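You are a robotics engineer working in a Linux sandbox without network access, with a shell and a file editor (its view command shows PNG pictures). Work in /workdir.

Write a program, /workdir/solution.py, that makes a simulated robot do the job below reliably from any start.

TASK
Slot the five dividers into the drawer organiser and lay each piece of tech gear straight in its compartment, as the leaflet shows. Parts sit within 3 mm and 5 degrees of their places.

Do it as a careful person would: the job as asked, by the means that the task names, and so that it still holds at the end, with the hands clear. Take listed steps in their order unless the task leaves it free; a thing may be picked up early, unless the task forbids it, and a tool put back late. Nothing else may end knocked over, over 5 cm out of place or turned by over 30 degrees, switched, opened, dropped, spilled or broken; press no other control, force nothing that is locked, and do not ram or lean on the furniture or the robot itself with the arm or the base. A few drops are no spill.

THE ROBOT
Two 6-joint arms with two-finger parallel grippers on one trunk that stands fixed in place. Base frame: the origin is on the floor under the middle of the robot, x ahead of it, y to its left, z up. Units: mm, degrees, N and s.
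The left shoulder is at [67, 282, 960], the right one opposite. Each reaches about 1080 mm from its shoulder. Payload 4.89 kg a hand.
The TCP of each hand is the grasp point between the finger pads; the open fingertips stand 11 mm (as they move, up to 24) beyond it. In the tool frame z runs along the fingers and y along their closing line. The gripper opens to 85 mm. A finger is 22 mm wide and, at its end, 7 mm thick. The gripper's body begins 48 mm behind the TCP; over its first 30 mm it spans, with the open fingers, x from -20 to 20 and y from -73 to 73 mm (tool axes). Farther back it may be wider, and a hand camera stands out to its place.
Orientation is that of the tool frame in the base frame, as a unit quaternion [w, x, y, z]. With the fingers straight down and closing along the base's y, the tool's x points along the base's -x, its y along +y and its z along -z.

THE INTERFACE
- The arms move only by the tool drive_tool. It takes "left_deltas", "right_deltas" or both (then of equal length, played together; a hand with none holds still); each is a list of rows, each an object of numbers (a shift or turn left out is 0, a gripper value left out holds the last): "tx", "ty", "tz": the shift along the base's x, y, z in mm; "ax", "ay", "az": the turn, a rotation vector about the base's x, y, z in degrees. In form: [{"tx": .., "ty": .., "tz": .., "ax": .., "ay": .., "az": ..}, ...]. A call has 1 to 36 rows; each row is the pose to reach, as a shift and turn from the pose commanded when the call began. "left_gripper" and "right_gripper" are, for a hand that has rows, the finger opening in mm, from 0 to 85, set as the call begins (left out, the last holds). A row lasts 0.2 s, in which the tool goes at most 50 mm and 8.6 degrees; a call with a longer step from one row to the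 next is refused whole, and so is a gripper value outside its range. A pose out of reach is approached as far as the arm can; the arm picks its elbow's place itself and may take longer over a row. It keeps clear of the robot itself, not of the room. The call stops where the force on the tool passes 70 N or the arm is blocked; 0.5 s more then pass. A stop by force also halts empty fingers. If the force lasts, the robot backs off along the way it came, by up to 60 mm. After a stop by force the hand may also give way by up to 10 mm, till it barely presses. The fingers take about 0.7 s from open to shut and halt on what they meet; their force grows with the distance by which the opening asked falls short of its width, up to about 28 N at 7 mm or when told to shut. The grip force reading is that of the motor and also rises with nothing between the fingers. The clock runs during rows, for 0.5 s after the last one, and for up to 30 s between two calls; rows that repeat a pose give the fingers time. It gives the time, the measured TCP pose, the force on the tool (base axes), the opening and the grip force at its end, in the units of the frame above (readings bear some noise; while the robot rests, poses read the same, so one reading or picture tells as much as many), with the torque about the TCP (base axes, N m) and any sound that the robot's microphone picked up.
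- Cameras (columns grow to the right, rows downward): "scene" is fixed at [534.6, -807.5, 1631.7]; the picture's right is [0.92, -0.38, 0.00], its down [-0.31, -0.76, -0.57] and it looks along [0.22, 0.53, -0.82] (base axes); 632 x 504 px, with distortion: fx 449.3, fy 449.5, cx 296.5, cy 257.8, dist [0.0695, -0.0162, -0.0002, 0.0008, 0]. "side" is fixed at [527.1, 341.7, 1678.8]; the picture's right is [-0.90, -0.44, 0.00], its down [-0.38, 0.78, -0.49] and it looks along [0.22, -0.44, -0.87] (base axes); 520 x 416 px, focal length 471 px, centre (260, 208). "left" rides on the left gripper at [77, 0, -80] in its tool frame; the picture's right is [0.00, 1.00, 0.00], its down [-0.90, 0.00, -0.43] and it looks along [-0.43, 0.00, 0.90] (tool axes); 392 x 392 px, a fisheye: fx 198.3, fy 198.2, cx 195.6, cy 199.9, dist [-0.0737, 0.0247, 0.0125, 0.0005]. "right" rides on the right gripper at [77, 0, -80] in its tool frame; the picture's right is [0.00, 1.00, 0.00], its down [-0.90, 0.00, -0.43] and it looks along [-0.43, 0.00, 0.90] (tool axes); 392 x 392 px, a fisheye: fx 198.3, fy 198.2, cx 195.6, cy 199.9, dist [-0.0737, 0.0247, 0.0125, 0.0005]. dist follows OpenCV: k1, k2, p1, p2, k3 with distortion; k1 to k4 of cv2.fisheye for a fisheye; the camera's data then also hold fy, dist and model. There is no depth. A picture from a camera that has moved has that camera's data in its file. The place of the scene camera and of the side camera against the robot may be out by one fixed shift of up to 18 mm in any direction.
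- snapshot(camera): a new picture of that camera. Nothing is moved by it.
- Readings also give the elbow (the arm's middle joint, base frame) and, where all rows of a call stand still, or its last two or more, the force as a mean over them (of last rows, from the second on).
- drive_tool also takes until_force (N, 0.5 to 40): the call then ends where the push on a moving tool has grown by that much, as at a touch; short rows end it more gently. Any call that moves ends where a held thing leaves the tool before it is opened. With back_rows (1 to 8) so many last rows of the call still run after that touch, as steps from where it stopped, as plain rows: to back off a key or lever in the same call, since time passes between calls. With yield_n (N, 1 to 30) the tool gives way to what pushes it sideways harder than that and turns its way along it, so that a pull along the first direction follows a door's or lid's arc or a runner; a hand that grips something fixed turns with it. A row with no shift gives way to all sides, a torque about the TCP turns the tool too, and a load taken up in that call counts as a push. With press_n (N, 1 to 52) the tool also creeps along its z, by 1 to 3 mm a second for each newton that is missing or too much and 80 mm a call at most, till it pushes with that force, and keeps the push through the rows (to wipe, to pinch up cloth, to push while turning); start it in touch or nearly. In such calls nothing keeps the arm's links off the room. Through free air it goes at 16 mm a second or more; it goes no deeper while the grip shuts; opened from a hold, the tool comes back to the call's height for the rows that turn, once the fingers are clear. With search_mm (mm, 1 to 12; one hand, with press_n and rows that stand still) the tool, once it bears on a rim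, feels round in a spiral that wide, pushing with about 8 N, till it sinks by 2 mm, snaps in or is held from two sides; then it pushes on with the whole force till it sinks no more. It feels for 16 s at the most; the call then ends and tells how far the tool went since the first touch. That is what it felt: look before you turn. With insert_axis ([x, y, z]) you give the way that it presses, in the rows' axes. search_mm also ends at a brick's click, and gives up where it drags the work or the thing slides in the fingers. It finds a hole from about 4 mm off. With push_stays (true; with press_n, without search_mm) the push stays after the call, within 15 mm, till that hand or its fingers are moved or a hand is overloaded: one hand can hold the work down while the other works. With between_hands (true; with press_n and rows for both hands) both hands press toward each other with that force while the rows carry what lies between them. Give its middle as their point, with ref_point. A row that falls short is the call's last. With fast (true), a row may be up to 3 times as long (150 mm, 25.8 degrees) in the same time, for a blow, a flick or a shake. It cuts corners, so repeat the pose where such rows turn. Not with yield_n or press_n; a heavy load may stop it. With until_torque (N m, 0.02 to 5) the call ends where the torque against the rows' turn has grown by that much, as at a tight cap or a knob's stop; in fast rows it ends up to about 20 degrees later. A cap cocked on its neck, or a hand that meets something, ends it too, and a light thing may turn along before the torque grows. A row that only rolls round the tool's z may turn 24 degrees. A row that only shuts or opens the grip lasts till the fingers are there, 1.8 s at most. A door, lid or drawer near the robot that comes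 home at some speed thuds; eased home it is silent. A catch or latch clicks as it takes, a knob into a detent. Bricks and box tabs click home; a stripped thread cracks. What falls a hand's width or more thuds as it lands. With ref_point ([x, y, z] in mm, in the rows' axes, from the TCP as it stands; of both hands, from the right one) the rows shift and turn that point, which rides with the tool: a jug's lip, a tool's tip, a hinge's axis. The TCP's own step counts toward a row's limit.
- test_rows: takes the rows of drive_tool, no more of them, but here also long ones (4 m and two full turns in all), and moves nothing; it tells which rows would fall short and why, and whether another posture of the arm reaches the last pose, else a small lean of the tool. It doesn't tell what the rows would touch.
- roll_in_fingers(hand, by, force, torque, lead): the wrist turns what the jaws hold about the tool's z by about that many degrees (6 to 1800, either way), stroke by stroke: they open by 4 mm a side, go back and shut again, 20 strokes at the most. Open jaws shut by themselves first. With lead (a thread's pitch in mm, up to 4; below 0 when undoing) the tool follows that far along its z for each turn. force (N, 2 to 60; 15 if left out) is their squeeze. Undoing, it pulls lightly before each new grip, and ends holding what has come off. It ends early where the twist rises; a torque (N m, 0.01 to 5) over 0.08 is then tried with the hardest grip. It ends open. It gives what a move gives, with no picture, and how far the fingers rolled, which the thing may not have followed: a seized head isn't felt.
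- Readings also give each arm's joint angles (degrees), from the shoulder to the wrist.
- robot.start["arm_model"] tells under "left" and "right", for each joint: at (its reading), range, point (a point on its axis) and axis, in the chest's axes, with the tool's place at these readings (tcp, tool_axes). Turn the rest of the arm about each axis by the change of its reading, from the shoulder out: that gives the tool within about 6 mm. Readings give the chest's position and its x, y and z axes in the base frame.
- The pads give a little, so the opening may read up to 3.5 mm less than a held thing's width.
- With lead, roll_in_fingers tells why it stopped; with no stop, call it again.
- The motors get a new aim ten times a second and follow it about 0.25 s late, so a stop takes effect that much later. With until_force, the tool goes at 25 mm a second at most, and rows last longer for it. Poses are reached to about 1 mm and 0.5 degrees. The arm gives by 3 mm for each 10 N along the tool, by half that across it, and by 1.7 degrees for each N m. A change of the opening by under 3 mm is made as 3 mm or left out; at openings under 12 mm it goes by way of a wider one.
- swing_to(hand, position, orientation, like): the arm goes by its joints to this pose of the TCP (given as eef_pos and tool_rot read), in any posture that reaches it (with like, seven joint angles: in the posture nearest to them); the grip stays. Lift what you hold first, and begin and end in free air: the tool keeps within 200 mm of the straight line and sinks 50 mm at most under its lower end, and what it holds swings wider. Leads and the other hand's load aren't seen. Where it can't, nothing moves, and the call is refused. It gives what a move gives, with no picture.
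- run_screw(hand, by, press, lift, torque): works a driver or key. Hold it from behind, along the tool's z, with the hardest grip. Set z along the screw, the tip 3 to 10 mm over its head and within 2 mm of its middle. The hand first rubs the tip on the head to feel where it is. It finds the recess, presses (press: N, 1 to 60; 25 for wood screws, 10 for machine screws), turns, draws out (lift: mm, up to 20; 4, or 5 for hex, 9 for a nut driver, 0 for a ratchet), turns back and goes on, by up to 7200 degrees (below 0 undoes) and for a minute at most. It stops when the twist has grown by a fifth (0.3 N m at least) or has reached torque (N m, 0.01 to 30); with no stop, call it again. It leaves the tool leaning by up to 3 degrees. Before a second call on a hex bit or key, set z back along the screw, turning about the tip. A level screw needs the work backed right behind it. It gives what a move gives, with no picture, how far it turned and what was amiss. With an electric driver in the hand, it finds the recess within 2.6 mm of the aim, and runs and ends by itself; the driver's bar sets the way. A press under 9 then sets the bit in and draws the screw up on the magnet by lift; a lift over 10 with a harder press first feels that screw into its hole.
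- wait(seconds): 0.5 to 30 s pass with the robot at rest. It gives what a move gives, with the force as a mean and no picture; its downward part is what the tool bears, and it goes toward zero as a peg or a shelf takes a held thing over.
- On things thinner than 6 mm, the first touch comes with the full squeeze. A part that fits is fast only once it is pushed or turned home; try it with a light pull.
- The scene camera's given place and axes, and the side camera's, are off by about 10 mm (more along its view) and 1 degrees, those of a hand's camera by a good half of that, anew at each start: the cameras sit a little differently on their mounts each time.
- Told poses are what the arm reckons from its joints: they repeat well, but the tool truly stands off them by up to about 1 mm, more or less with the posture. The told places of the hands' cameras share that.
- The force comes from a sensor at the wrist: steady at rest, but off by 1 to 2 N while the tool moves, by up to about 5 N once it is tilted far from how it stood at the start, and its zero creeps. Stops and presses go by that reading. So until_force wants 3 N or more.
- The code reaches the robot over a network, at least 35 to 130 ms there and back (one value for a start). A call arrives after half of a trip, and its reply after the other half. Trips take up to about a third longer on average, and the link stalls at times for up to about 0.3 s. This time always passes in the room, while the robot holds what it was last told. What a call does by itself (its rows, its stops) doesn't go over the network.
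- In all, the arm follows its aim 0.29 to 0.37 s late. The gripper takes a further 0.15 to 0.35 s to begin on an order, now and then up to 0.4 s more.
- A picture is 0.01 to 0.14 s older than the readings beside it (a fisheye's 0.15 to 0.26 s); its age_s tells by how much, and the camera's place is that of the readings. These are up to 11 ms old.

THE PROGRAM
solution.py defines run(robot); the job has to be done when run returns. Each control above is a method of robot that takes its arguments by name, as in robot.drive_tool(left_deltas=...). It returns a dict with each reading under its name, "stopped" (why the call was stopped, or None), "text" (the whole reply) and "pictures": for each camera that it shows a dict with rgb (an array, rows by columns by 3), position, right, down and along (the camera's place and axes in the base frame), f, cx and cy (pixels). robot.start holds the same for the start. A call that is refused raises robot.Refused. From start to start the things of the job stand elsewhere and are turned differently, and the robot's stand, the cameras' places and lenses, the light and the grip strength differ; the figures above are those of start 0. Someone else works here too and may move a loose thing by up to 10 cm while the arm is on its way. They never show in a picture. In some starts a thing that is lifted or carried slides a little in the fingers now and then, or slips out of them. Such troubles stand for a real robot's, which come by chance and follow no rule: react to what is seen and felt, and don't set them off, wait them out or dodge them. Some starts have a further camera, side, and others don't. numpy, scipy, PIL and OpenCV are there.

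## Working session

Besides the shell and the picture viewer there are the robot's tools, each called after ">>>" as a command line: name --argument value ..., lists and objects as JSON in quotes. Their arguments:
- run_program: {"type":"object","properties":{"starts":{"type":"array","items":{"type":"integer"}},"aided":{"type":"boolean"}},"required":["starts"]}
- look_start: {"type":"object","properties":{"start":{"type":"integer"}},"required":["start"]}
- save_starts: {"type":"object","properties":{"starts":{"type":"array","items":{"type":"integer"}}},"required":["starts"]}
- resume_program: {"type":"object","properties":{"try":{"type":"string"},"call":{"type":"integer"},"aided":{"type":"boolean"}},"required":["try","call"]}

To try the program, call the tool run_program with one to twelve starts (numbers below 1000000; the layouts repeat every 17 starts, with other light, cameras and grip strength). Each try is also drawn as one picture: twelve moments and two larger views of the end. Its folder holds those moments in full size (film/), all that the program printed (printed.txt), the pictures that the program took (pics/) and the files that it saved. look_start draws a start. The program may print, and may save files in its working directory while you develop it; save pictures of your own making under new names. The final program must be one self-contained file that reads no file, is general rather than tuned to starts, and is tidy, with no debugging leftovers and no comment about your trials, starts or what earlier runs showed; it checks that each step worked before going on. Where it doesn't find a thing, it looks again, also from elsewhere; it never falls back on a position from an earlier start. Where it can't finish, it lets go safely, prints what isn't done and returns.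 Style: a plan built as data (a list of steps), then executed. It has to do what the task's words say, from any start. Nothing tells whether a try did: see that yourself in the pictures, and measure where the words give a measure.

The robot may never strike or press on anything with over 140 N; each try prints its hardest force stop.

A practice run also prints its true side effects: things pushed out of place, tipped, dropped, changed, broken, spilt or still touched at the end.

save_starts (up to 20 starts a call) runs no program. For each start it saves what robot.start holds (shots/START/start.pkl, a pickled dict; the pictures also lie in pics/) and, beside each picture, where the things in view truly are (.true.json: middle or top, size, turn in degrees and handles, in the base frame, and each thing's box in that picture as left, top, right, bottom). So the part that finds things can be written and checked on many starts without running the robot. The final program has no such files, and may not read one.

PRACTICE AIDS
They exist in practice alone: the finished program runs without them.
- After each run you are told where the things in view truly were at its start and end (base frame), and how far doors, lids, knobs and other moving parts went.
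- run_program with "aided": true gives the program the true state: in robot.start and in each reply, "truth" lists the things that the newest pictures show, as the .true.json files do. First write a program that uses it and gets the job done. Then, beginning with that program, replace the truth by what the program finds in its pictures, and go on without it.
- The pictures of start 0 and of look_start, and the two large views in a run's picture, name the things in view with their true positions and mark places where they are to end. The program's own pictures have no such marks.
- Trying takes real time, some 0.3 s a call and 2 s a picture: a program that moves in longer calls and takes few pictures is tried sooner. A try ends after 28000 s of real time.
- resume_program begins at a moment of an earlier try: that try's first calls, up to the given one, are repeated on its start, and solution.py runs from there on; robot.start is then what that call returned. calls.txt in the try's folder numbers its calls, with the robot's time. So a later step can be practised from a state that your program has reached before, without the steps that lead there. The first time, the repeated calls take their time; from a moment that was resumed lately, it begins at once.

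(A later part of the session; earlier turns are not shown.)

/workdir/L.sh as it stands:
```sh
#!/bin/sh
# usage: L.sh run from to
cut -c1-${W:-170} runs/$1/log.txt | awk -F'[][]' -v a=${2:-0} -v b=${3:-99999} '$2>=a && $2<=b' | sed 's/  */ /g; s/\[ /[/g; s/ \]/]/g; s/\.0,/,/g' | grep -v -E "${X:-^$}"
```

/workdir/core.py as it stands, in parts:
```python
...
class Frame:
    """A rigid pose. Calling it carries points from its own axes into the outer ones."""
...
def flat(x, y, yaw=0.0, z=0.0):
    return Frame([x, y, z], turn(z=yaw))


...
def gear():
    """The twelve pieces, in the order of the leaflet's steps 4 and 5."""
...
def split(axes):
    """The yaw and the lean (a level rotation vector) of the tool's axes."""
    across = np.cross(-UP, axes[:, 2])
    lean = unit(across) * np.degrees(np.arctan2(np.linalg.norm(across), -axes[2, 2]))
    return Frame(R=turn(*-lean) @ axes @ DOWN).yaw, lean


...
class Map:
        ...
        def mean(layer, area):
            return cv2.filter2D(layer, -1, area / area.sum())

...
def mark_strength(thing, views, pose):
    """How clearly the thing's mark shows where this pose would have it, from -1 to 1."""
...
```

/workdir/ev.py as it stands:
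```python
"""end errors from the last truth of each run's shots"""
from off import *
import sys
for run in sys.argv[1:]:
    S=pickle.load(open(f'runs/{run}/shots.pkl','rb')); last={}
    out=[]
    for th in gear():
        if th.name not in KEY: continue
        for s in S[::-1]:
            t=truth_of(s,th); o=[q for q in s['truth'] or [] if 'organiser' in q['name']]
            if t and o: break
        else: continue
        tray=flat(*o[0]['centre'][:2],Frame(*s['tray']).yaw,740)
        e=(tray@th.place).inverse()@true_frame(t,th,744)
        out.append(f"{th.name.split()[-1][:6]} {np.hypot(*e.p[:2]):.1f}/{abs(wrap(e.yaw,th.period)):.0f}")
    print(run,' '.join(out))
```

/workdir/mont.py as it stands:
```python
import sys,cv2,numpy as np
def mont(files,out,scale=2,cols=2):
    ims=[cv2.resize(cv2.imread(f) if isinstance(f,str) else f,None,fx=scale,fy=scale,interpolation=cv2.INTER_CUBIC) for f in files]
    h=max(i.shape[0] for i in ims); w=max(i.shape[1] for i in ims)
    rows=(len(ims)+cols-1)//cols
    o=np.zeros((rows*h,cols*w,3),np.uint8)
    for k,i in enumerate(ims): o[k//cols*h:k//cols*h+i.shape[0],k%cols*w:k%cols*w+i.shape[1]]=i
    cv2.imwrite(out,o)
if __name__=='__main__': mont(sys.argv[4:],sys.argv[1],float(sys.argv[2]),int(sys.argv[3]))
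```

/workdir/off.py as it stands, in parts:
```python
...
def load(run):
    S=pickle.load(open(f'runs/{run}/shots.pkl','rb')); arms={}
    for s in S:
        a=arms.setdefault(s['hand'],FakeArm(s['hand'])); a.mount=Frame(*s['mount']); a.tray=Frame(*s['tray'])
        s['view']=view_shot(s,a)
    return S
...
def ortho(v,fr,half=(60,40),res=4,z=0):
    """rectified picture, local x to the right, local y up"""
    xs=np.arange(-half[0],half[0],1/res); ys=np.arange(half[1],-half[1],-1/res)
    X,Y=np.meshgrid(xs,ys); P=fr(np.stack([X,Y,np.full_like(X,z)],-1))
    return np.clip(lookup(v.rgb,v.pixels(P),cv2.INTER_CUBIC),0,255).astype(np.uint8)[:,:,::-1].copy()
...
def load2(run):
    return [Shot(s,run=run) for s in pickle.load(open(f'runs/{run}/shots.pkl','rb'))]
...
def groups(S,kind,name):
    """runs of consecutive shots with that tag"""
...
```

```bash
cd /workdir && python ev.py 038_start1 038_start10 038_start12 038_start16; for s in 1 10 12 16; do echo == $s; W=200 X="closed False|hover|sight|tray |narrow|release|over|shifts|down|cost|rack|TRAY" ./L.sh 038_start$s; done
```

```text
038_start1 carton 1.1/0 carton 1.1/0 mouse 1.2/0 case 1.0/0 clamp 1.5/0 safe 1.5/0 camera 1.3/0 bank 0.8/0 tripod 2.2/0 microp 1.2/0
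038_start10 carton 0.5/1 carton 1.3/1 mouse 0.5/1 case 0.9/0 clamp 0.5/0 safe 0.9/0 camera 0.5/0 bank 1.5/0 tripod 1.3/1 microp 0.5/0
038_start12 carton 1.0/0 carton 2.0/0 mouse 2.3/1 case 1.4/0 clamp 1.0/0 safe 0.0/0 camera 2.2/0 bank 1.0/0 tripod 1.4/0 microp 1.0/0
038_start16 carton 1.5/0 carton 1.1/1 mouse 0.4/0 case 0.2/0 clamp 0.2/0 safe 1.0/1 camera 1.2/0 bank 0.6/0 tripod 1.1/0 microp 0.6/1
== 1
[31] right [-6.01 1.25 -16.19] [-0.05 0.1 0.23] [725.14 -196.76 739.] 0.66 0.9907402862070395
[38] leaflet [1001.7 -215.7 739.] -0.06 0.8859299676017375
[44] survey ['green carton', 'charger', 'phone clamp', 'card safe', 'power bank'] [0, 0, 0, 0, None, 0, 'white carton [22.7 821. 1.] -28']
[75] left [-0.88 4.07 -0.74] [0.42 -0.17 -0.01] [723.22 -196.11 739.7] 0.48 0.9201435864595243
[81] survey ['green carton', 'charger'] [0, 0, 0, 0, 0, 0, None, 0, 0, 0]
[89] survey [] [0, 0, 0, 0, 0, 0, None, None, 0, 0, 0, 0]
[124] check 2 [-0.1 0.6] -0.1 0.94 truth [-0.4 1. 0.] 0
[157] check 2 [0.3 0.4] -0.2 0.9 truth [0.4 -0. 0.] 0
[192] check 2 [-0.4 0.2] -0.0 0.9 truth [0.7 -0.4 0.] 0
[227] check 2 [0.1 -0.9] 0.1 0.85 truth [1. -0. 0.] 0
[263] check 2 [-0.3 -0.3] 0.0 0.81 truth [-0.9 -0.6 0.] 0
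[281] check 2 [0.6 -1.4] 0.1 0.93 truth [1. -0.3 0.] 0
[299] check 2 [0.5 -0.5] -0.3 0.84 truth [-0. -0.2 0.] 0
[320] check 2 [-0.9 0.8] -3.1 0.74 truth [-1. 0.7 -0.5] -1
[339] check 7 [-0.9 0.1] -1.3 0.78 truth [-1. 0.7 -0.5] -1
[359] check 2 [0.9 1.1] -0.2 0.96 truth [1.5 0.9 0.] 0
[377] check 2 [-0.4 0.8] 0.2 1.0 truth None
[399] check 2 [-1.1 0.6] -1.7 0.71 truth [-0.5 0.2 -0.5] 0
[418] check 2 [-0.3 1.] -0.1 0.98 truth [-0.4 -0.1 -0.5] 0
[439] check 2 [-0.1 -0.3] 0.1 0.79 truth None
[459] check 2 [0.6 1.3] 0.3 0.75 truth [1.6 1. 0.] 0
[463] SETBACK it seems to have been moved
[475] hunt [743. 62. 739.] -> [114. 237.1 12.] [0. -0. 1.] -179 merit 1.62 truth [-0.7 0.1 1.] -0
[497] check 2 [0.4 1.] -0.2 0.89 truth [-0.8 0.2 0.] 0
[516] check 2 [-1.6 -0.5] -0.1 0.92 truth [-2. -0.9 0.] 0
[533] check 7 [-1.8 -0.5] 0.0 0.92 truth [-2. -0.9 0.] 0
[552] check 2 [-1.2 0.7] 0.4 0.9 truth [-1.2 0.1 -0.5] 0
[557] check 2 [0.6 -1.3] 0.2 0.91 truth [0.1 -1.1 0.] 0
[563] check 2 [-0.1 -0.7] -0.2 0.95 truth [-0. -1.1 0.] 0
[568] check 2 [-0.6 0.6] -3.7 0.72 truth [-1.1 -0.2 -0.5] 0
[587] check 7 [-0.8 0.] -1.0 0.78 truth [-1.1 -0.2 -0.5] 0
[592] check 2 [0.6 1.2] 0.3 0.98 truth [0.5 0.9 0.] 0
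[597] check 2 [-0.5 0.9] 0.8 0.99 truth None
[603] check 2 [-1.5 1.3] -0.5 0.68 truth [-1.5 0.2 -0.5] 0
[620] check 7 [-1.4 0.9] -0.9 0.74 truth [-1.5 0.2 -0.5] 0
[625] check 2 [-1. -0.] -0.3 0.83 truth [-1.5 -0.1 -0.5] 0
[630] check 2 [-0.2 -0.2] -1.3 0.8 truth None
[635] check 2 [0.6 1.3] 0.4 0.74 truth [0.5 1.1 0.] 0
[641] check 2 [0.2 1.] -0.3 0.87 truth [-0.8 0.1 0.] 0
[647] check 2 [-1.7 -0.4] -0.1 0.93 truth [-2. -0.8 0.] 0
[664] check 7 [-1.7 -0.4] -0.0 0.92 truth [-2. -0.9 0.] 0
[670] check 2 [-0.8 0.6] 0.7 0.93 truth [-1.1 0.2 -0.5] 0
[672] end, cpu 127 pictures 217 t 1824.5
== 10
[31] right [-0.09 -1.22 -2.05] [0.15 -0.24 0.1] [730.74 -123.69 739.4] -0.39 0.9793052897796809
[38] leaflet [1002.7 -112.2 739.4] -0.01 0.9081659617196806
[44] survey ['green carton', 'charger', 'phone clamp', 'card safe', 'power bank'] [0, 0, 0, 0, 0, None, 'white carton [16.6 895.9 0.6] 17']
[75] left [-1.57 -4.72 -0.27] [-0.53 -0.02 0.33] [729.3 -124.61 740.] -0.6 0.9886218941016971
[81] survey [] [None, 0, 0, 0, 0, 0, 0, 0, 0, 0, 0, None]
[115] check 2 [0.1 -0.7] -0.1 0.88 truth [-0.8 -0. 0.] 0
[148] check 2 [1. -0.5] 0.0 0.86 truth [-0.2 -0. 0.] 0
[183] check 2 [-0.6 0.5] -0.1 0.74 truth [-0.4 0.6 0.] -1
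[218] check 2 [-0.8 -0.4] 0.1 0.75 truth [-0. 1. 0.] 0
[253] check 2 [-0.7 -0.5] -0.0 0.77 truth [-0.7 0.4 0.] 0
[272] check 2 [-3.4 -0.2] 0.0 0.98 truth [-3.4 -0.7 0.] 0
[289] check 7 [-3.2 -0.3] 0.0 0.98 truth [-3.4 -0.8 0.] 0
[304] check 2 [-0.6 0.6] -0.2 0.93 truth [-0.5 0.2 0.] -1
[323] check 2 [-1.3 -0.3] -0.2 0.91 truth [-2. -0.8 0.] -1
[344] check 2 [-0.9 2.] -2.2 0.76 truth [-1.5 1.2 -0.5] -1
[363] check 7 [-1. 1.1] -1.0 0.72 truth [-1.5 1.2 -0.5] -1
[382] check 2 [1.2 -0.8] 0.4 0.93 truth [0.8 0.5 0.] 0
[401] check 2 [-2.4 -0.1] -0.9 0.85 truth None
[418] check 7 [-2.5 -0.2] 0.1 0.95 truth None
[418] rake right [-0. -2.2 -0.] [730.6 -68.9 802.2]
[434] hunt [731. -90. 739.] -> [-0.3 33.1 22.] [-0. 0. 1.] -90 merit 1.54 truth None
[454] check 2 [-0.1 1.] -0.3 0.71 truth [-0.2 1.5 -0.5] 0
[474] check 2 [0.1 -0.8] -0.2 0.89 truth [0.3 -0.4 -0.5] 0
[493] check 2 [-0.9 0.4] 0.8 0.68 truth None
[512] check 2 [2.5 0.1] 0.3 0.82 truth [2.3 0.4 0.] -1
[529] check 7 [2.5 0.8] -0.4 0.75 truth [2.3 0.4 0.] -1
[529] rake right [-2.5 0. -0.] [693.5 -153.6 809.1]
[545] hunt [658. -153. 739.] -> [-74. -31.7 25.] [0. 0. 1.] -1 merit 1.07 truth [-0.1 -2.1 0.6] -0
[578] check 2 [-2. 0.9] 0.9 0.58 truth [-1.6 -0.1 0.] 0
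[596] check 7 [-2.1 0.7] 0.4 0.7 truth [-1.5 -0.2 0.] 0
[615] check 2 [0.3 1.] -0.5 0.85 truth [1. 0.8 0.] -1
[634] check 2 [-1.1 0.9] 0.5 0.88 truth [-0.5 -0.2 -0.5] 0
[640] check 2 [-0.5 0.7] -0.1 0.9 truth [-0.5 0.2 0.] -1
[646] check 2 [-1.6 -0.2] -0.2 0.84 truth [-1. -0.8 0.] -1
[665] check 7 [-1.2 -0.2] -0.5 0.82 truth [-1. -0.7 0.] -1
[671] check 2 [-0.7 -0.1] 1.8 0.72 truth [-0.5 0.3 -0.5] -1
[676] check 2 [1.3 -0.6] 0.3 0.89 truth [0.8 0.5 0.] 0
[683] check 2 [-0.7 -0.3] -0.7 0.93 truth None
[688] check 2 [-0.1 -0.1] 0.6 0.71 truth [-0.2 0.4 -0.5] 0
[694] check 2 [0.3 -0.8] 0.2 0.9 truth [-0.7 -0.4 -0.5] 0
[699] check 2 [-0.9 0.3] 0.1 0.64 truth None
[704] check 2 [1.1 -0.6] 0.1 0.77 truth [0.2 -0.5 0.] 0
[710] check 2 [-0.5 1.1] 0.9 0.45 truth [-1.5 -0.2 0.] 0
[716] check 2 [0.2 0.9] -0.6 0.87 truth [1. 0.8 0.] -1
[722] check 2 [-1.5 0.9] 0.4 0.84 truth [-0.5 -0.2 -0.5] 0
[740] check 7 [-1.5 0.6] 0.3 0.86 truth [-0.5 -0.2 -0.5] 0
[742] end, cpu 141 pictures 236 t 2055.6
== 12
[31] right [1.96 4.21 14.67] [-0.27 0.27 0.02] [736.17 -210.12 738.7] 0.03 0.9990535337942483
[38] leaflet [1002.4 -215.9 738.7] -0.18 0.887307460482934
[44] survey ['green carton', 'phone clamp', 'card safe', 'power bank'] [0, 0, 0, 0, 0, None, 'white carton [451.3 260.1 1.3] -26', None]
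[75] left [-0.23 -2.74 16.87] [-0.24 0.3 -0.6] [735.73 -209.37 739.6] -0.07 0.9999999999998493
[81] survey [] [0, None, 0, 0, 0, 0, 0, 0, 0, 0, None, 0]
[115] check 2 [-0.1 -0.4] -0.1 0.98 truth [-0. -1. 0.] -0
[148] check 2 [-0.6 -0.2] -0.0 0.96 truth [0. -1. 0.] -0
[184] check 2 [-0.1 0.3] 0.1 0.96 truth [-0.1 -0.4 0.] 0
[219] check 2 [0.3 -0.3] 0.1 0.95 truth [0. 0. 0.] 0
[255] check 2 [-0.4 -0.7] 0.1 1.0 truth [-0.1 -0.6 0.] -0
[274] check 2 [-0.1 0.2] 0.1 0.99 truth [0.1 0.2 0.] -0
[304] check 2 [-0.2 1.3] 0.3 0.99 truth [-0. 1. 0.] 0
[324] check 2 [-1.7 0.3] 2.6 0.76 truth [-1.9 0.9 -0.5] 1
[343] check 7 [-1.9 0.4] 1.6 0.8 truth [-1.9 0.9 -0.5] 1
[361] check 2 [0.3 0.4] -0.0 1.0 truth [-0. 0.1 0.] 0
[381] check 2 [-0.8 0.6] 0.4 0.96 truth None
[400] check 2 [-0.6 1.6] -0.5 0.62 truth [-0. 0.9 -0.5] 0
[417] check 7 [-0.4 1.8] -1.1 0.71 truth [-0. 0.9 -0.5] 0
[427] SETBACK the fingers didn't close on it
[438] hunt [1018. 221. 739.] -> [284.8 435.6 10.5] [-0. 0. 1.] -32 merit 1.56 truth [0.4 -0. 0.8] 0
[470] check 2 [-0.4 -0.5] 0.3 0.79 truth [-0.9 0.1 -0.5] 0
[489] check 2 [-0.7 -0.3] 0.7 0.89 truth None
[508] check 2 [1.4 0.5] 0.2 0.86 truth [2. 1. 0.] 0
[528] check 2 [0.2 0.] -0.2 0.84 truth [-1. 0. 0.] 0
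[548] check 2 [0.7 1.5] -0.2 0.79 truth [1. 1. 0.] -0
[565] check 7 [0.6 1.3] -0.3 0.85 truth [1. 1. 0.] -0
[583] check 2 [0.9 0.5] -0.1 0.9 truth [-0. 0.9 -0.5] -0
[588] check 2 [-0.1 0.3] 0.1 0.98 truth [0. 1. 0.] -0
[594] check 2 [-0.2 1.4] 0.2 0.99 truth [-0. 2. 0.] 0
[599] check 2 [-1.8 0.1] 1.2 0.76 truth [-2. 1. -0.5] 1
[618] check 7 [-1.9 0.6] 1.3 0.75 truth [-2. 1. -0.5] 1
[624] check 2 [0.2 0.2] -0.1 0.99 truth [1. 1. 0.] 0
[629] check 2 [-0.4 1.] -0.6 0.93 truth None
[634] check 2 [-0.6 -0.1] -0.2 0.68 truth [-0. 1. -0.5] 0
[640] check 2 [-0.5 -0.7] 0.7 0.89 truth [0. 0.1 -0.5] 0
[646] check 2 [-0.6 -0.1] -0.5 0.84 truth None
[651] check 2 [1.3 0.4] 0.0 0.88 truth [2. 1. 0.] 0
[657] check 2 [0.3 0.1] -0.1 0.82 truth [-1. 0. 0.] 0
[663] check 2 [0.8 1.5] -0.0 0.83 truth [1. 1. 0.] 0
[680] check 7 [0.7 1.2] -0.4 0.83 truth [1. 1. 0.] -0
[686] check 2 [0.8 0.4] -0.0 0.88 truth [-0. 1. -0.5] -0
[688] end, cpu 111 pictures 221 t 1841.2
== 16
[31] right [2.52 0.09 3.81] [0.37 0.43 0.34] [720.02 -207.32 738.9] -1.52 0.9723000809776488
[38] leaflet [1002. -214.5 738.9] -0.19 0.9247825808705555
[44] survey ['green carton', 'white carton', 'phone clamp', 'card safe', 'power bank'] [0, 0, 0, 0, None, 0, None]
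[75] left [-2.73 -2.94 4.36] [-0.21 0.18 0.3] [720.74 -206.21 739.4] -1.54 0.9819147673313599
[81] survey [] [0, 0, 0, None, 0, 0, 0, 0, 0, None, 0, 0]
[115] check 2 [0.5 0.4] -0.1 0.97 truth [0.8 0. 0.] 0
[148] check 2 [0.1 0.6] -0.0 0.97 truth [0.2 0. 0.] 0
[183] check 2 [0.3 0.7] -0.1 0.98 truth [0.5 0.6 0.] 0
[219] check 2 [-0.3 -0.3] 0.0 1.0 truth [-1. -0. 0.] 0
[254] check 2 [-0.3 -0.5] 0.0 1.0 truth [-0.6 -0.6 0.] 0
[272] check 2 [-2.8 1.9] -0.1 0.99 truth [-3. 2.9 0.] -1
[291] check 7 [-2.6 1.8] 0.0 0.96 truth [-3.1 2.7 0.] -0
[291] rake right [-0.1 -2.5 -0.] [803.4 -35.9 800.1]
[308] hunt [802. -86. 739.] -> [77.1 122.3 21.] [-0. 0. 1.] -92 merit 1.44 truth [-0.9 -0.4 1.1] -0
[336] check 2 [-0.9 0.4] 0.1 0.99 truth [-1.1 0.6 0.] 1
[354] check 2 [0.3 -0.4] 0.3 0.78 truth [0. 0.6 -0.5] -0
[372] check 2 [-0.1 -0.1] 0.1 0.96 truth [-0.9 0.1 0.] -0
[390] check 2 [-0.3 -0.2] 0.7 0.95 truth None
[409] check 2 [0.8 0.4] -1.4 0.66 truth [1. 0.8 -0.5] -0
[427] check 2 [1.1 -0.6] 0.4 0.99 truth [1. -0.7 -0.5] -0
[448] check 2 [-0.5 -0.4] -0.5 0.82 truth None
[479] check 2 [3.4 0.8] 0.2 0.74 truth [3.9 0.8 0.] -0
[496] check 7 [3.4 1.3] 0.2 0.81 truth [3.9 0.8 0.] -0
[496] rake right [-3.5 0.1 -0.] [685.9 -237.1 808.6]
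[513] hunt [650. -236. 739.] -> [-74.2 -30.9 25.] [0. -0. 1.] -2 merit 1.41 truth [0.4 0.1 1.1] -0
[545] check 2 [0.6 1.2] 0.0 0.83 truth [-0.2 1.6 0.] -0
[563] check 2 [-1.3 -0.1] -0.1 0.91 truth [-0.9 -0.5 0.] -0
[581] check 2 [0.5 0.] 0.1 0.91 truth [0.2 0.5 -0.5] 1
[587] check 2 [-0.5 1.6] -0.0 0.96 truth [-0.2 1.5 0.] -0
[606] check 7 [-0.6 1.5] -0.0 0.98 truth [-0.2 1.5 0.] -0
[611] check 2 [-0.8 0.4] 0.3 0.99 truth [-1.1 0.4 0.] 1
[616] check 2 [0.2 1.2] -2.9 0.71 truth [0.1 0.5 -0.5] -0
[635] check 7 [0.2 1.3] -1.5 0.76 truth [0.1 0.5 -0.5] -0
[640] check 2 [-0.2 -0.2] 0.0 0.98 truth [0.1 0.2 0.] -0
[647] check 2 [-0.4 -0.3] -0.0 0.95 truth None
[652] check 2 [0.7 0.5] -1.0 0.63 truth [0.1 -0.1 -0.5] -0
[657] check 2 [0.9 -0.1] 0.4 0.86 truth [1. 0.2 -0.5] 1
[662] check 2 [-0.5 -0.3] 0.5 0.79 truth None
[667] check 2 [0.9 0.8] 0.0 0.71 truth [0.9 0.9 0.] -0
[673] check 2 [0.4 1.2] 0.1 0.88 truth [-0.1 0.5 0.] -0
[679] check 2 [-1.2 -0.1] -0.2 0.89 truth [-0.9 -0.5 0.] -0
[685] check 2 [0.3 0.1] 0.1 0.91 truth [0.2 0.5 -0.5] 1
[687] end, cpu 187 pictures 219 t 1898.6
```

View /workdir/runs/038_start12/film.png

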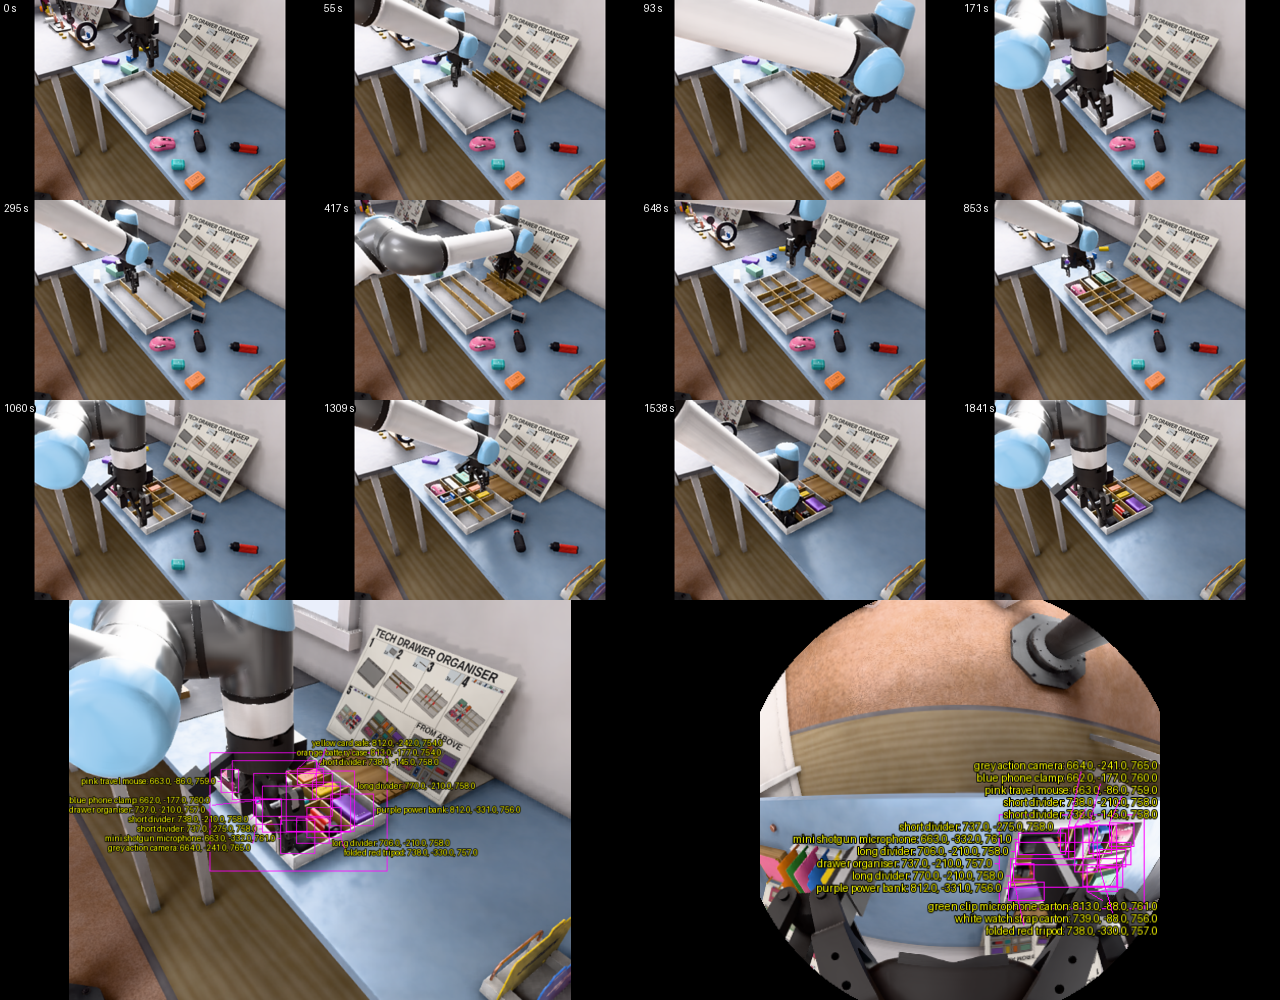

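```bash
cd /workdir && tail -5 runs/038_start12/calls.txt | cut -c1-400; ls runs/038_start12 runs/038_start12/film; ls runs/038_start12/pics | tail -4; cat ev.py
```

```text
684 1832.3 s drive_tool
685 1834.8 s drive_tool
686 1834.9 s snapshot
687 1839.0 s drive_tool
688 1841.2 s drive_tool
runs/038_start12:
calls.txt
film
film.png
log.txt
log2.txt
pics
printed.txt
shots.pkl
solution.py

runs/038_start12/film:
00_0s.png
01_55s.png
02_93s.png
03_171s.png
04_295s.png
05_417s.png
06_648s.png
07_853s.png
08_1060s.png
09_1309s.png
10_1538s.png
11_1841s.png
746_right.json
746_right.png
749_right.json
749_right.png
"""end errors from the last truth of each run's shots"""
from off import *
import sys
for run in sys.argv[1:]:
    S=pickle.load(open(f'runs/{run}/shots.pkl','rb')); last={}
    out=[]
    for th in gear():
        if th.name not in KEY: continue
        for s in S[::-1]:
            t=truth_of(s,th); o=[q for q in s['truth'] or [] if 'organiser' in q['name']]
            if t and o: break
        else: continue
        tray=flat(*o[0]['centre'][:2],Frame(*s['tray']).yaw,740)
        e=(tray@th.place).inverse()@true_frame(t,th,744)
        out.append(f"{th.name.split()[-1][:6]} {np.hypot(*e.p[:2]):.1f}/{abs(wrap(e.yaw,th.period)):.0f}")
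    print(run,' '.join(out))
```

View /workdir/runs/038_start12/film/11_1841s.png

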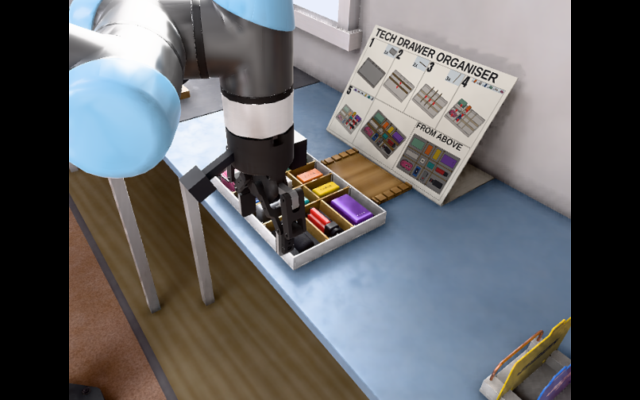

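```bash
cd /workdir && cat runs/038_start12/printed.txt; python - <<'E'
import pickle,numpy as np
S=pickle.load(open('runs/038_start12/shots.pkl','rb'))
print(S[-1]['p'],S[-1]['call'],S[-1]['tag'])
E
python mont.py v1.png 1 2 runs/038_start16/film/11_*.png runs/038_start1/film/11_*.png
```

```text
card safe: the fingers didn't close on it
All is in place.
[ 694.9 -339.4  837.5] 686 check microphone
```

```bash
cd /workdir && for n in "action camera" "green carton" "tripod" "mouse"; do echo "=== $n"; for s in 1 10 12 16; do echo "-- $s"; grep -n "" runs/038_start$s/log.txt | grep -A9 -B1 "\] $n \[" | cut -d: -f2- | grep -v -E "tray |TRAY|closed" | cut -c1-170 | sed 's/  */ /g; s/\[ /[/g; s/ \]/]/g; s/\.0,/,/g' | head -9; done; done | head -150
```

```text
=== action camera
-- 1
[442] sight [0.1 1.7 0.] -1.7 0.87 0.05 truth [0.8 -0.5 1.] 0
[442] action camera [('right', 43.9, [-107, -5, -15, 0.0], [-11, -0.5, 45.7])] cost 7.7 to [-75. -32. 4.] [0. 0. 1.]
[444] hover [-0.3 -0.4 0.] 1.5 0.8
[450] over [0.9 0.4 -4.7] 0 [0.2 0.5 41.8] [-0.23 0.23 -0.13]
[451] down [0.1 0. 6.] 25.9
[452] down [0. 0.1 6.] 25.9
[453] release 25.9 [0.9 1.9 0.] 28.3 0.1
[459] check 2 [0.6 1.3] 0.3 0.75 truth [1.6 1. 0.] 0
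-- 10
[496] sight [-0.1 0.2 0.] -1.3 0.68 0.33 truth [1.7 1.2 0.6] 0
[496] action camera [('right', 40, [-149, 0, -0, 0.0], [-11, 3, 41.7])] cost 1.3 to [-75. -32. 4.] [0. 0. 1.]
[498] hover [0. 0.3 0.] 0.7 0.78
[504] over [1.7 -0.2 0.7] 0 tilt 1 vs 0 [0.3 -0.1 41.9] [-0.34 0.12 -0.02]
[505] down [0.2 -0.2 0.1] 26.0
[506] release 26.0 [0.9 1.9 0.] 29.2 0.0
[512] check 2 [2.5 0.1] 0.3 0.82 truth [2.3 0.4 0.] -1
-- 12
[492] sight [-0.6 0.3 0.] -0.1 0.82 0.43 truth [0.5 -0.4 1.3] 0
[492] action camera [('right', 40, [117, 0, -0, 0.0], [-11, 3, 41.7])] cost 1.0 to [-75. -32. 4.] [0. 0. 1.]
[494] hover [0.3 -0.4 0.] 0.0 0.82
[500] over [1.3 -0.2 1.1] -0 [0.2 -0.4 42.1] [0.11 -0.11 0.17]
[501] down [-0.3 0.3 0.4] 26.1
[502] release 26.1 [0.9 1.9 0.] 28.9 0.1
[508] check 2 [1.4 0.5] 0.2 0.86 truth [2. 1. 0.] 0
[511] sight [0.6 1.6 0.] 0.1 0.75 0.78 truth [-0. -0.5 1.3] -0
-- 16
[450] sight [-0.1 0.5 0.] -0.8 0.87 0.26 truth [0. -0.2 1.1] -0
[450] action camera [('right', 40, [-25, 0, -0, 0.0], [-11, 3, 41.7])] cost 3.7 to [-21. 300. 0.] [0. 0. 1.]
[452] hover [-0. 0.1 0.] 0.3 0.8
[458] down [0.8 0.3 0.1] 26.1
[459] release 26.1 [15. 15. 15.] 30.4 0.1
[463] sight [-0.5 0.4 0.] -0.2 0.73 0.67 truth [0.8 -0.4 1.1] 0
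[463] action camera [('left', 40, [-90, 0, -0, 0.0], [-11, 3, 41.7])] cost 1.0 to [-75. -32. 4.] [0. 0. 1.]
[465] hover [1.2 -0.2 0.] 0.0 0.84
[471] over [3.4 1.5 1.1] -0 [0.1 0.1 42.] [-0.22 0.35 -0.]
=== green carton
-- 1
[266] sight [0.3 0.2 0.] -0.1 0.96 0.45 truth [0.3 -0.3 1.] -0
[266] green carton [('left', 64, [-85, 0, -0, 0.0], [0, 0, 31.0])] cost 0.3 to [75. 122. 4.] [0. 0. 1.]
[268] hover [-0.1 0.3 0.] 0.2 0.91
[273] over [-0.7 1.6 0.6] 0 [-0.2 -0.4 42.4] [0.32 0.16 0.05]
[274] down [-0.6 0.2 0.2] 49.2
[275] release 49.2 [3.4 2.4 2.4] 53.5 0.1
[281] check 2 [0.6 -1.4] 0.1 0.93 truth [1. -0.3 0.] 0
[283] sight [0.1 -0.2 0.] -0.1 1.0 0.72 truth [-0.6 0.2 1.] 0
-- 10
[256] sight [-0.1 0.3 0.] -0.1 1.0 0.6 truth [-1. -0.2 0.6] -0
[256] green carton [('left', 64, [72, 0, -0, 0.0], [0, 0, 31.0])] cost 0.4 to [75. 122. 4.] [0. 0. 1.]
[258] hover [-0. -0.1 0.] 0.2 0.69
[264] over [-1.2 -0.2 0.5] 0 [0.5 -0.5 42.1] [0.16 -0. 0.04]
[265] down [0.1 0.3 0.5] 49.1
[266] release 49.1 [3.4 2.4 2.4] 53.6 0.1
[272] check 2 [-3.4 -0.2] 0.0 0.98 truth [-3.4 -0.7 0.] 0
[289] check 7 [-3.2 -0.3] 0.0 0.98 truth [-3.4 -0.8 0.] 0
[289] green carton [('right', 53, [90, 0, -0, 0.0], [0, 0, 31.0])] cost 2.9 to [75. 122. 4.] [0. 0. 1.]
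-- 12
[258] sight [0.1 0.3 0.] 0.1 1.0 0.54 truth [-0. -0.1 1.3] 0
[258] green carton [('left', 64, [-80, 0, -0, 0.0], [0, 0, 31.0])] cost 0.3 to [75. 122. 4.] [0. 0. 1.]
[260] hover [-0.2 0.1 0.] 0.1 0.95
[265] over [0.2 -0. 1.] -0 [-0.5 -0.3 42.3] [-0.08 0.24 0.1]
[266] down [0. -0.1 7.1] 49.1
[267] down [0.1 -0.2 7.] 49.1
[268] release 49.1 [3.4 2.4 2.4] 53.4 0.1
[274] check 2 [-0.1 0.2] 0.1 0.99 truth [0.1 0.2 0.] -0
-- 16
[257] sight [0.3 0. 0.] -0.1 1.0 0.65 truth [0.6 -0.6 1.1] 1
[257] green carton [('left', 64, [-12, 0, -0, 0.0], [0, 0, 31.0])] cost 0.3 to [75. 122. 4.] [0. 0. 1.]
[259] hover [0.1 0.2 0.] 0.0 0.97
[264] over [2.7 -0.7 1.1] 0 [0.3 -0.7 42.] [0.16 -0. -0.18]
[265] down [0.9 0.1 0.1] 49.2
[266] release 49.2 [3.4 2.4 2.4] 54.1 0.0
[272] check 2 [-2.8 1.9] -0.1 0.99 truth [-3. 2.9 0.] -1
=== tripod
-- 1
[499] sight [0.2 0.1 0.] -0.2 0.96 0.62 truth [-0.2 -0.7 1.] -0
[499] tripod [('right', 40, [-85, 0, -0, 0.0], [6, 0, 26.2])] cost 0.3 to [0. -122. 4.] [0. 0. 1.]
[501] hover [-0.1 -0.2 0.] 0.1 0.93
[507] over [-0.4 -0.2 1.2] 0 [-0.1 0.1 41.8] [0.08 0.08 0.02]
[508] down [-0.3 0.5 0.1] 25.9
[509] release 25.9 [3.8 2.8 2.8] 30.5 0.0
[516] check 2 [-1.6 -0.5] -0.1 0.92 truth [-2. -0.9 0.] 0
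-- 10
[598] sight [0.2 1. 0.] -1.6 0.63 0.58 truth [0.6 1.4 0.6] 1
[598] tripod [('right', 40, [7, 0, -0, 0.0], [6, 0, 26.2])] cost 0.9 to [0. -122. 4.] [0. 0. 1.]
[600] hover [0.1 0.7 0.] 1.3 0.66
[606] over [2.1 1. 0.4] -0 [-0. 0.2 42.2] [-0.08 -0.08 -0.25]
[607] down [0.4 -0.2 0.6] 26.0
[608] release 26.0 [3.8 2.8 2.8] 29.9 0.0
[615] check 2 [0.3 1.] -0.5 0.85 truth [1. 0.8 0.] -1
[618] sight [0.1 -0.5 0.] -0.8 0.97 0.82 truth [-0.3 -1.5 0.1] 0
-- 12
[530] sight [-0.4 0.3 0.] -0.0 0.94 0.67 truth [0.4 0. 1.3] 0
[530] tripod [('right', 40, [-44, 0, -0, 0.0], [6, 0, 26.2])] cost 0.3 to [0. -122. 4.] [0. 0. 1.]
[532] hover [-0.1 0.2 0.] 0.2 0.89
[538] over [0.4 0.2 -0.2] 0 tilt 3 vs 0 [0.1 0. 42.4] [-0. -0.16 -0.39]
[539] down [0.2 -0.2 3.2] 26.1
[540] down [0.1 -0.2 2.] 26.1
[541] release 26.1 [3.8 2.8 2.8] 30.4 0.0
[548] check 2 [0.7 1.5] -0.2 0.79 truth [1. 1. 0.] -0
-- 16
[547] sight [0.7 -0.6 0.] -0.2 0.99 0.63 truth [-0.6 0.3 1.1] 1
[547] tripod [('right', 40, [-3, 0, -0, 0.0], [6, 0, 26.2])] cost 0.8 to [0. -122. 4.] [0. 0. 1.]
[549] hover [-0.2 -0.1 0.] 0.1 0.88
[555] over [-1.4 0.3 0.8] -0 [0.3 0.1 42.3] [0. 0.16 -0.25]
[556] down [-0. 0.2 -0.2] 26.1
[557] release 26.1 [3.8 2.8 2.8] 30.4 0.1
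[563] check 2 [-1.3 -0.1] -0.1 0.91 truth [-0.9 -0.5 0.] -0
[565] sight [-0.1 -0.4 0.] 0.5 0.89 0.71 truth [0.7 0.3 0.6] 0
=== mouse
-- 1
[303] sight [0.8 -0.5 0.] 1.3 0.96 0.7 truth [-0.2 -1.1 0.5] -0
[303] mouse [('right', 66, [-23, 0, -0, 0.0], [15, 0, 23.6])] cost 0.6 to [-75. 122. 4.] [0. 0. 1.]
[305] hover [-0.4 -0.1 0.] 0.4 0.88
[310] over [-0.6 0.7 0.9] -0 [-0.5 0.4 42.5] [0.16 -0.16 0.31]
[311] down [-0.4 0.3 0.3] 52.1
[312] release 52.1 [1.8 0.8 0.8] 54.7 0.1
[320] check 2 [-0.9 0.8] -3.1 0.74 truth [-1. 0.7 -0.5] -1
-- 10
[326] sight [-0.7 0.2 0.] -0.8 0.75 0.67 truth [0.1 -1.7 0.1] -0
[326] mouse [('right', 62, [-5, 0, -0, 0.0], [15, 0, 23.6])] cost 0.7 to [-75. 122. 4.] [0. 0. 1.]
[328] hover [0.2 -0.2 0.] 0.6 0.76
[334] over [-0.2 0.6 -0.] 0 [-0.6 0.1 42.1] [0. 0.16 0.19]
[335] down [-0.2 0.5 0.3] 52.0
[336] release 52.0 [1.8 0.8 0.8] 54.4 0.0
[344] check 2 [-0.9 2.] -2.2 0.76 truth [-1.5 1.2 -0.5] -1
-- 12
[307] sight [1.2 0.4 0.] -1.6 0.74 0.71 truth [-1.4 -0.8 0.8] 1
[307] mouse [('right', 66, [-27, 0, -0, 0.0], [15, 0, 23.6])] cost 0.6 to [-75. 122. 4.] [0. 0. 1.]
[309] hover [-0.9 0.1 0.] 0.8 0.71
[314] over [-2.4 -0.3 1.6] 1 tilt 1 vs 0 [0.4 -0.2 42.1] [0.08 -0.24 0.18]
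[315] down [0.6 -0.1 0.] 51.5
[316] release 51.5 [1.8 0.8 0.8] 54.2 0.1
[324] check 2 [-1.7 0.3] 2.6 0.76 truth [-1.9 0.9 -0.5] 1
-- 16
[339] sight [0. 1.2 0.] -1.1 0.85 0.73 truth [-0.6 -0.8 0.6] 0
[339] mouse [('right', 66, [32, 0, -0, 0.0], [15, 0, 23.6])] cost 0.6 to [-75. 122. 4.] [0. 0. 1.]
[341] hover [-0.2 0. 0.] 0.4 0.81
[346] over [0.1 -0.2 1.3] -0 [0.3 0.1 42.2] [0.24 -0.08 -0.36]
[347] down [0.5 0.1 -0.1] 52.1
[348] release 52.1 [1.8 0.8 0.8] 54.8 0.1
[354] check 2 [0.3 -0.4] 0.3 0.78 truth [0. 0.6 -0.5] -0
[356] sight [-0.4 -0.1 0.] 0.4 0.95 0.88 truth [0.4 -0.8 1.1] 0
```

```bash
cd /workdir && cat > chk.py <<'E'
"""check-vs-truth statistics from the logs"""
import re,sys,pickle,numpy as np,collections
D=collections.defaultdict(list)
for run in sys.argv[1:]:
    S=pickle.load(open(f'runs/{run}/shots.pkl','rb')); tag={s['call']:s['tag'] for s in S}
    for l in open(f'runs/{run}/log.txt'):
        m=re.match(r'\[(\d+)\]\s+check (\d) \[(.*?)\] (\S+) (\S+) truth \[(.*?)\] (\S+)',l)
        if not m: continue
        c=int(m[1]); t=[v for k,v in tag.items() if k<=c and v.startswith('check')][-1][6:]
        if 'divider' in t: t='divider'
        e=np.array(m[3].split(),float)-np.array(m[6].split(),float)[:2]
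        D[t,int(m[2])].append([*e,float(m[4])-float(m[7]),float(m[5])])
for k in sorted(D):
    a=np.array(D[k]); print(f"{k[0]:15s}",k[1],len(a),'mean',a.mean(0).round(2),'sd',a.std(0).round(2),'max',np.hypot(a[:,0],a[:,1]).max().round(1),'min belief',a[:,3].min())
E
python chk.py 038_start1 038_start10 038_start12 038_start16 $(ls runs | grep -E '^02[01]')
```

```text
action camera   2 16 mean [-0.09  0.28  0.29  0.77] sd [0.56 0.54 0.52 0.05] max 1.3 min belief 0.7
action camera   7 5 mean [0.12 0.88 0.16 0.78] sd [0.33 0.35 0.29 0.03] max 1.2 min belief 0.75
battery case    2 16 mean [ 0.02 -0.1  -0.05  0.94] sd [0.44 0.65 0.53 0.04] max 1.4 min belief 0.86
battery case    7 3 mean [-0.43  0.6  -0.53  0.94] sd [0.05 0.5  0.39 0.02] max 1.1 min belief 0.91
card safe       2 16 mean [0.14 0.13 0.05 0.86] sd [0.44 0.55 0.5  0.08] max 1.2 min belief 0.7
card safe       7 4 mean [ 0.25  0.48 -0.15  0.88] sd [0.58 0.22 0.11 0.02] max 1.1 min belief 0.86
divider         2 59 mean [ 0.01 -0.1   0.03  0.88] sd [0.66 0.62 0.16 0.12] max 1.8 min belief 0.51
green carton    2 19 mean [-0.13 -0.22  0.13  0.94] sd [0.46 0.55 0.49 0.05] max 1.2 min belief 0.81
green carton    7 5 mean [-0.02  0.08  0.1   0.97] sd [0.33 0.52 0.2  0.02] max 1.0 min belief 0.93
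microphone      2 16 mean [0.07 0.26 0.15 0.87] sd [0.6  0.57 0.57 0.05] max 1.5 min belief 0.73
microphone      7 1 mean [-1.    0.8   0.3   0.86] sd [0. 0. 0. 0.] max 1.3 min belief 0.86
mouse           2 16 mean [ 0.13 -0.06 -0.84  0.71] sd [0.33 0.78 2.19 0.05] max 1.3 min belief 0.61
mouse           7 13 mean [ 0.21  0.19 -0.98  0.77] sd [0.29 0.49 0.93 0.03] max 1.3 min belief 0.72
phone clamp     2 16 mean [-0.08  0.04 -0.47  0.66] sd [0.39 0.87 0.58 0.04] max 2.2 min belief 0.58
phone clamp     7 7 mean [ 0.34  0.21 -0.8   0.72] sd [0.35 0.6  0.56 0.03] max 1.1 min belief 0.65
power bank      2 16 mean [0.5  0.27 0.   0.75] sd [0.65 0.66 0.49 0.17] max 1.6 min belief 0.4
power bank      7 5 mean [-0.26  0.14  0.24  0.82] sd [0.34 0.53 0.54 0.1 ] max 1.1 min belief 0.7
tripod          2 16 mean [-0.26  0.02 -0.12  0.84] sd [0.3  0.57 0.41 0.06] max 1.2 min belief 0.73
tripod          7 6 mean [-0.15 -0.07 -0.25  0.85] sd [0.29 0.6  0.18 0.05] max 1.0 min belief 0.78
white carton    2 16 mean [ 0.07 -0.01 -0.07  0.93] sd [0.34 0.38 0.51 0.06] max 0.9 min belief 0.8
white carton    7 4 mean [0.12 0.25 0.08 0.84] sd [0.35 0.29 0.46 0.06] max 0.7 min belief 0.79
```

```bash
cd /workdir && cat off.py | head -70; grep -h -A0 "sight" runs/038_start10/log.txt | cut -c1-120
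```

```text
"""offline helpers"""
from core import *
import core
core.LOG=lambda *a,**k: None
import pickle,json,glob,time
from mont import mont
class FakeArm:
    def __init__(s,name='right'): s.name=name; s.mount=Frame(); s.pose=Frame(); s.opening=85; s.bias=Frame(); s.tray=None
def view_file(f,arm=None,opening=85):
    arm=arm or FakeArm()
    d=json.load(open(f[:-4]+'.json')); d['rgb']=cv2.imread(f)[:,:,::-1].copy()
    v=View(d,arm,arm.tray); v.tool=v.told@CAMERA_IN_TOOL.inverse(); v.opening=opening
    return v
def view_shot(s,arm):
    arm.pose=Frame(s['p'],s['R']); arm.opening=s['w']; arm.bias=Frame(*s.get('bias',())); v=View(s['pic'],arm,arm.tray); v.arm=arm; return v
def draw(v,things,scale=3,crop=None,screens=()):
    im=cv2.resize(np.clip(v.rgb,0,255).astype(np.uint8)[:,:,::-1],None,fx=scale,fy=scale,interpolation=cv2.INTER_CUBIC)
    for k,(sh,fr) in enumerate(things):
        _,px,_,_=v.edges(sh,v.camera.inverse()@fr,screens)
        for p in px: cv2.circle(im,tuple(((p+.5)*scale*16-8).astype(int).tolist()),12,[(0,0,255),(0,255,0),(255,0,0),(0,255,255),(255,0,255)][k%5],-1,cv2.LINE_AA,4)
    if crop is not None:
        c=(v.pixels(np.array(crop[0],float))*scale).astype(int); r=int(crop[1]*scale)
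        im=cv2.copyMakeBorder(im,1500,1500,1500,1500,cv2.BORDER_CONSTANT)[c[1]+1500-r:c[1]+1500+r,c[0]+1500-r:c[0]+1500+r]
    return im
def load(run):
    S=pickle.load(open(f'runs/{run}/shots.pkl','rb')); arms={}
    for s in S:
        a=arms.setdefault(s['hand'],FakeArm(s['hand'])); a.mount=Frame(*s['mount']); a.tray=Frame(*s['tray'])
        s['view']=view_shot(s,a)
    return S
def bgr(v): return np.clip(v.rgb,0,255).astype(np.uint8)[:,:,::-1]
def ortho(v,fr,half=(60,40),res=4,z=0):
    """rectified picture, local x to the right, local y up"""
    xs=np.arange(-half[0],half[0],1/res); ys=np.arange(half[1],-half[1],-1/res)
    X,Y=np.meshgrid(xs,ys); P=fr(np.stack([X,Y,np.full_like(X,z)],-1))
    return np.clip(lookup(v.rgb,v.pixels(P),cv2.INTER_CUBIC),0,255).astype(np.uint8)[:,:,::-1].copy()
RUNS=['008_start1','008_start3','009_start0','009_start7','009_start8','009_start11','009_start14']
def tpose(s,key):
    t=[t for t in s['truth'] if key in t['name']][0]
    return flat(*t['centre'][:2],t['yaw'],s['tray'][0][2]),t['size']
def grid(im,half,res):
    for x in range(-int(half[0])//10*10,int(half[0]),10):
        for y in range(-int(half[1])//10*10,int(half[1]),10):
            cv2.circle(im,(int((x+half[0])*res),int((half[1]-y)*res)),2 if x==0 and y==0 else 1,(0,255,255),-1)
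    return im
KEY={'green carton':'green','white carton':'white','mouse':'mouse','battery case':'orange','phone clamp':'clamp','card safe':'yellow','action camera':'camera','power bank':'purple','tripod':'tripod','microphone':'shotgun'}
class Shot(dict):
    def __missing__(s,k):
        if k!='view': raise KeyError(k)
        a=FakeArm(s['hand']); a.mount=Frame(*s['mount']); a.tray=Frame(*s['tray']) if s['tray'] else None
        s['view']=view_shot(s,a); return s['view']
def load2(run):
    return [Shot(s,run=run) for s in pickle.load(open(f'runs/{run}/shots.pkl','rb'))]
def truth_of(s,th,near=None):
    key=KEY.get(th.name) or th.name[:-2]; c=[t for t in s['truth'] or [] if key in t['name']]
    if not c: return None
    return min(c,key=lambda t:np.linalg.norm(t['centre']-(s['p'] if near is None else near)))
def true_frame(t,th,z=None):
    return flat(*t['centre'][:2],t['yaw'],t['foot_top_z'][0] if z is None else z)@flat(3*(th.name=='tripod'),0)
def groups(S,kind,name):
    """runs of consecutive shots with that tag"""
    out=[]; last=-9
    for k,s in enumerate(S):
        if s['tag']==f'{kind} {name}':
            if k!=last+1: out.append([])
            out[-1].append(s); s['k']=k; last=k
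    return out
[256]   sight [-0.1  0.3  0. ] -0.1 1.0 0.6 truth [-1.  -0.2  0.6] -0
--
[307]   sight [0.1 0.1 0. ] -0.2 1.0 0.79 truth [-0.5 -0.8  0.6] -0
--
[326]   sight [-0.7  0.2  0. ] -0.8 0.75 0.67 truth [ 0.1 -1.7  0.1] -0
--
[365]   sight [-0.7  0.3  0. ] 0.5 0.97 0.86 truth [-0.7  1.5  0.6] -0
--
[385]   sight [-0.  -0.3  0. ] -0.5 0.94 0.71 truth None
--
[438]   sight [-0.5 -0.3  0. ] 0.6 0.72 0.26 truth [-0.2 -1.3  0.1] -0
--
[458]   sight [-0.5 -0.2  0. ] 0.2 1.0 0.81 truth [-0.6 -0.8  0.1] 0
--
[476]   sight [0.9 1.9 0. ] -8.8 0.76 0.8 truth None
--
[496]   sight [-0.1  0.2  0. ] -1.3 0.68 0.33 truth [1.7 1.2 0.6] 0
--
[550]   sight [-1.1 -0.1  0. ] -0.4 0.9 0.83 truth [ 1.6 -0.3  0.6] -0
--
[562]   sight [2.1 0.2 0. ] -1.5 0.72 0.81 truth [-0.  -0.5  0.6] 1
--
[598]   sight [0.2 1.  0. ] -1.6 0.63 0.58 truth [0.6 1.4 0.6] 1
--
[618]   sight [ 0.1 -0.5  0. ] -0.8 0.97 0.82 truth [-0.3 -1.5  0.1] 0
```

```bash
cd /workdir && cat > t37.py <<'E'
from off import *
import sys
G={t.name:t for t in gear()}
ims=[]
for run in sys.argv[1:]:
    S=load2(run)
    for name in [t.name for t in G.values() if t.mark]:
        th=G[name]; out=[]
        for kind in ('top','check'):
            for g in groups(S,kind,name):
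                if 'pose' not in g[-1]: continue
                pose=Frame(*g[-1]['pose']); vs=[s['view'] for s in g]
                f=pose@flat(0,0,th.period/2)
                out.append(f"{kind[0]}{len(vs)} {mark_strength(th,vs,pose):.2f}/{mark_strength(th,vs,f):.2f}")
                if name=='power bank' and len(ims)<18: ims.append(ortho(vs[0],pose,(60,36),3,24))
        print(run,f'{name:14s}',' '.join(out))
while len(ims)%3: ims.append(0*ims[0])
cv2.imwrite('v1.png',np.vstack([np.hstack(ims[k:k+3]) for k in range(0,len(ims),3)]))
E
python t37.py 038_start1 038_start10 038_start12 038_start16
```

```text
038_start1 mouse          t1 1.00/0.13 c9 1.00/0.14 c9 1.00/0.16
038_start1 charger        t1 1.00/-0.12 c2 1.00/0.48 c2 1.00/0.36
038_start1 earbud case    t1 0.74/0.11 c2 0.85/0.01 c2 0.80/-0.01
038_start1 action camera  t1 1.00/-0.02 c2 1.00/0.03 c2 1.00/0.01
038_start1 power bank     t1 0.65/0.04 t1 0.78/0.05 c2 0.93/0.06 c2 0.90/0.06
038_start1 tripod         t1 1.00/-0.01 c9 1.00/-0.01 c9 1.00/0.00
038_start1 microphone     t1 1.00/-0.05 c2 1.00/0.02 c2 1.00/0.01
038_start10 mouse          t1 1.00/0.11 c9 1.00/0.18 c2 1.00/0.17
038_start10 charger        t1 1.00/0.01 c9 1.00/0.12 c2 1.00/0.45
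038_start10 earbud case    t1 0.92/-0.03 c2 0.83/-0.02 c2 0.52/-0.02
038_start10 action camera  t1 1.00/-0.00 c9 1.00/0.00 c2 1.00/0.01
038_start10 power bank     t1 0.98/-0.00 t1 0.90/-0.00 c9 0.98/0.03 c2 0.99/0.05
038_start10 tripod         t1 1.00/0.00 c2 1.00/-0.07 c2 1.00/-0.02
038_start10 microphone     t1 1.00/-0.01 c2 1.00/-0.04 c9 1.00/-0.02
038_start12 mouse          t1 1.00/0.52 c9 1.00/0.22 c9 1.00/0.21
038_start12 charger        t1 1.00/-0.03 c2 1.00/0.26 c2 1.00/-0.05
038_start12 earbud case    t1 0.91/-0.00 c2 0.92/-0.01 c2 0.87/-0.01
038_start12 action camera  t1 1.00/0.00 c2 1.00/0.01 c2 1.00/-0.01
038_start12 power bank     t1 0.98/0.03 c2 0.97/0.04 c2 0.95/0.03
038_start12 tripod         t1 1.00/0.01 c9 1.00/-0.02 c9 1.00/-0.02
038_start12 microphone     t1 1.00/-0.01 c2 1.00/-0.01 c2 1.00/-0.02
038_start16 mouse          t1 1.00/0.25 c2 1.00/0.29 c9 1.00/0.19
038_start16 charger        t1 1.00/0.05 c2 1.00/0.15 c2 1.00/0.01
038_start16 earbud case    t1 0.95/-0.05 c2 0.92/-0.03 c2 0.89/-0.06
038_start16 action camera  t1 1.00/0.00 t1 1.00/-0.00 c9 1.00/-0.01 c2 1.00/-0.00
038_start16 power bank     t1 0.95/0.01 t1 0.98/-0.03 c2 0.96/0.07 c2 0.98/0.06
038_start16 tripod         t1 1.00/-0.01 c2 1.00/-0.05 c2 1.00/-0.03
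038_start16 microphone     t1 1.00/0.01 c2 1.00/-0.01 c2 1.00/-0.02
```

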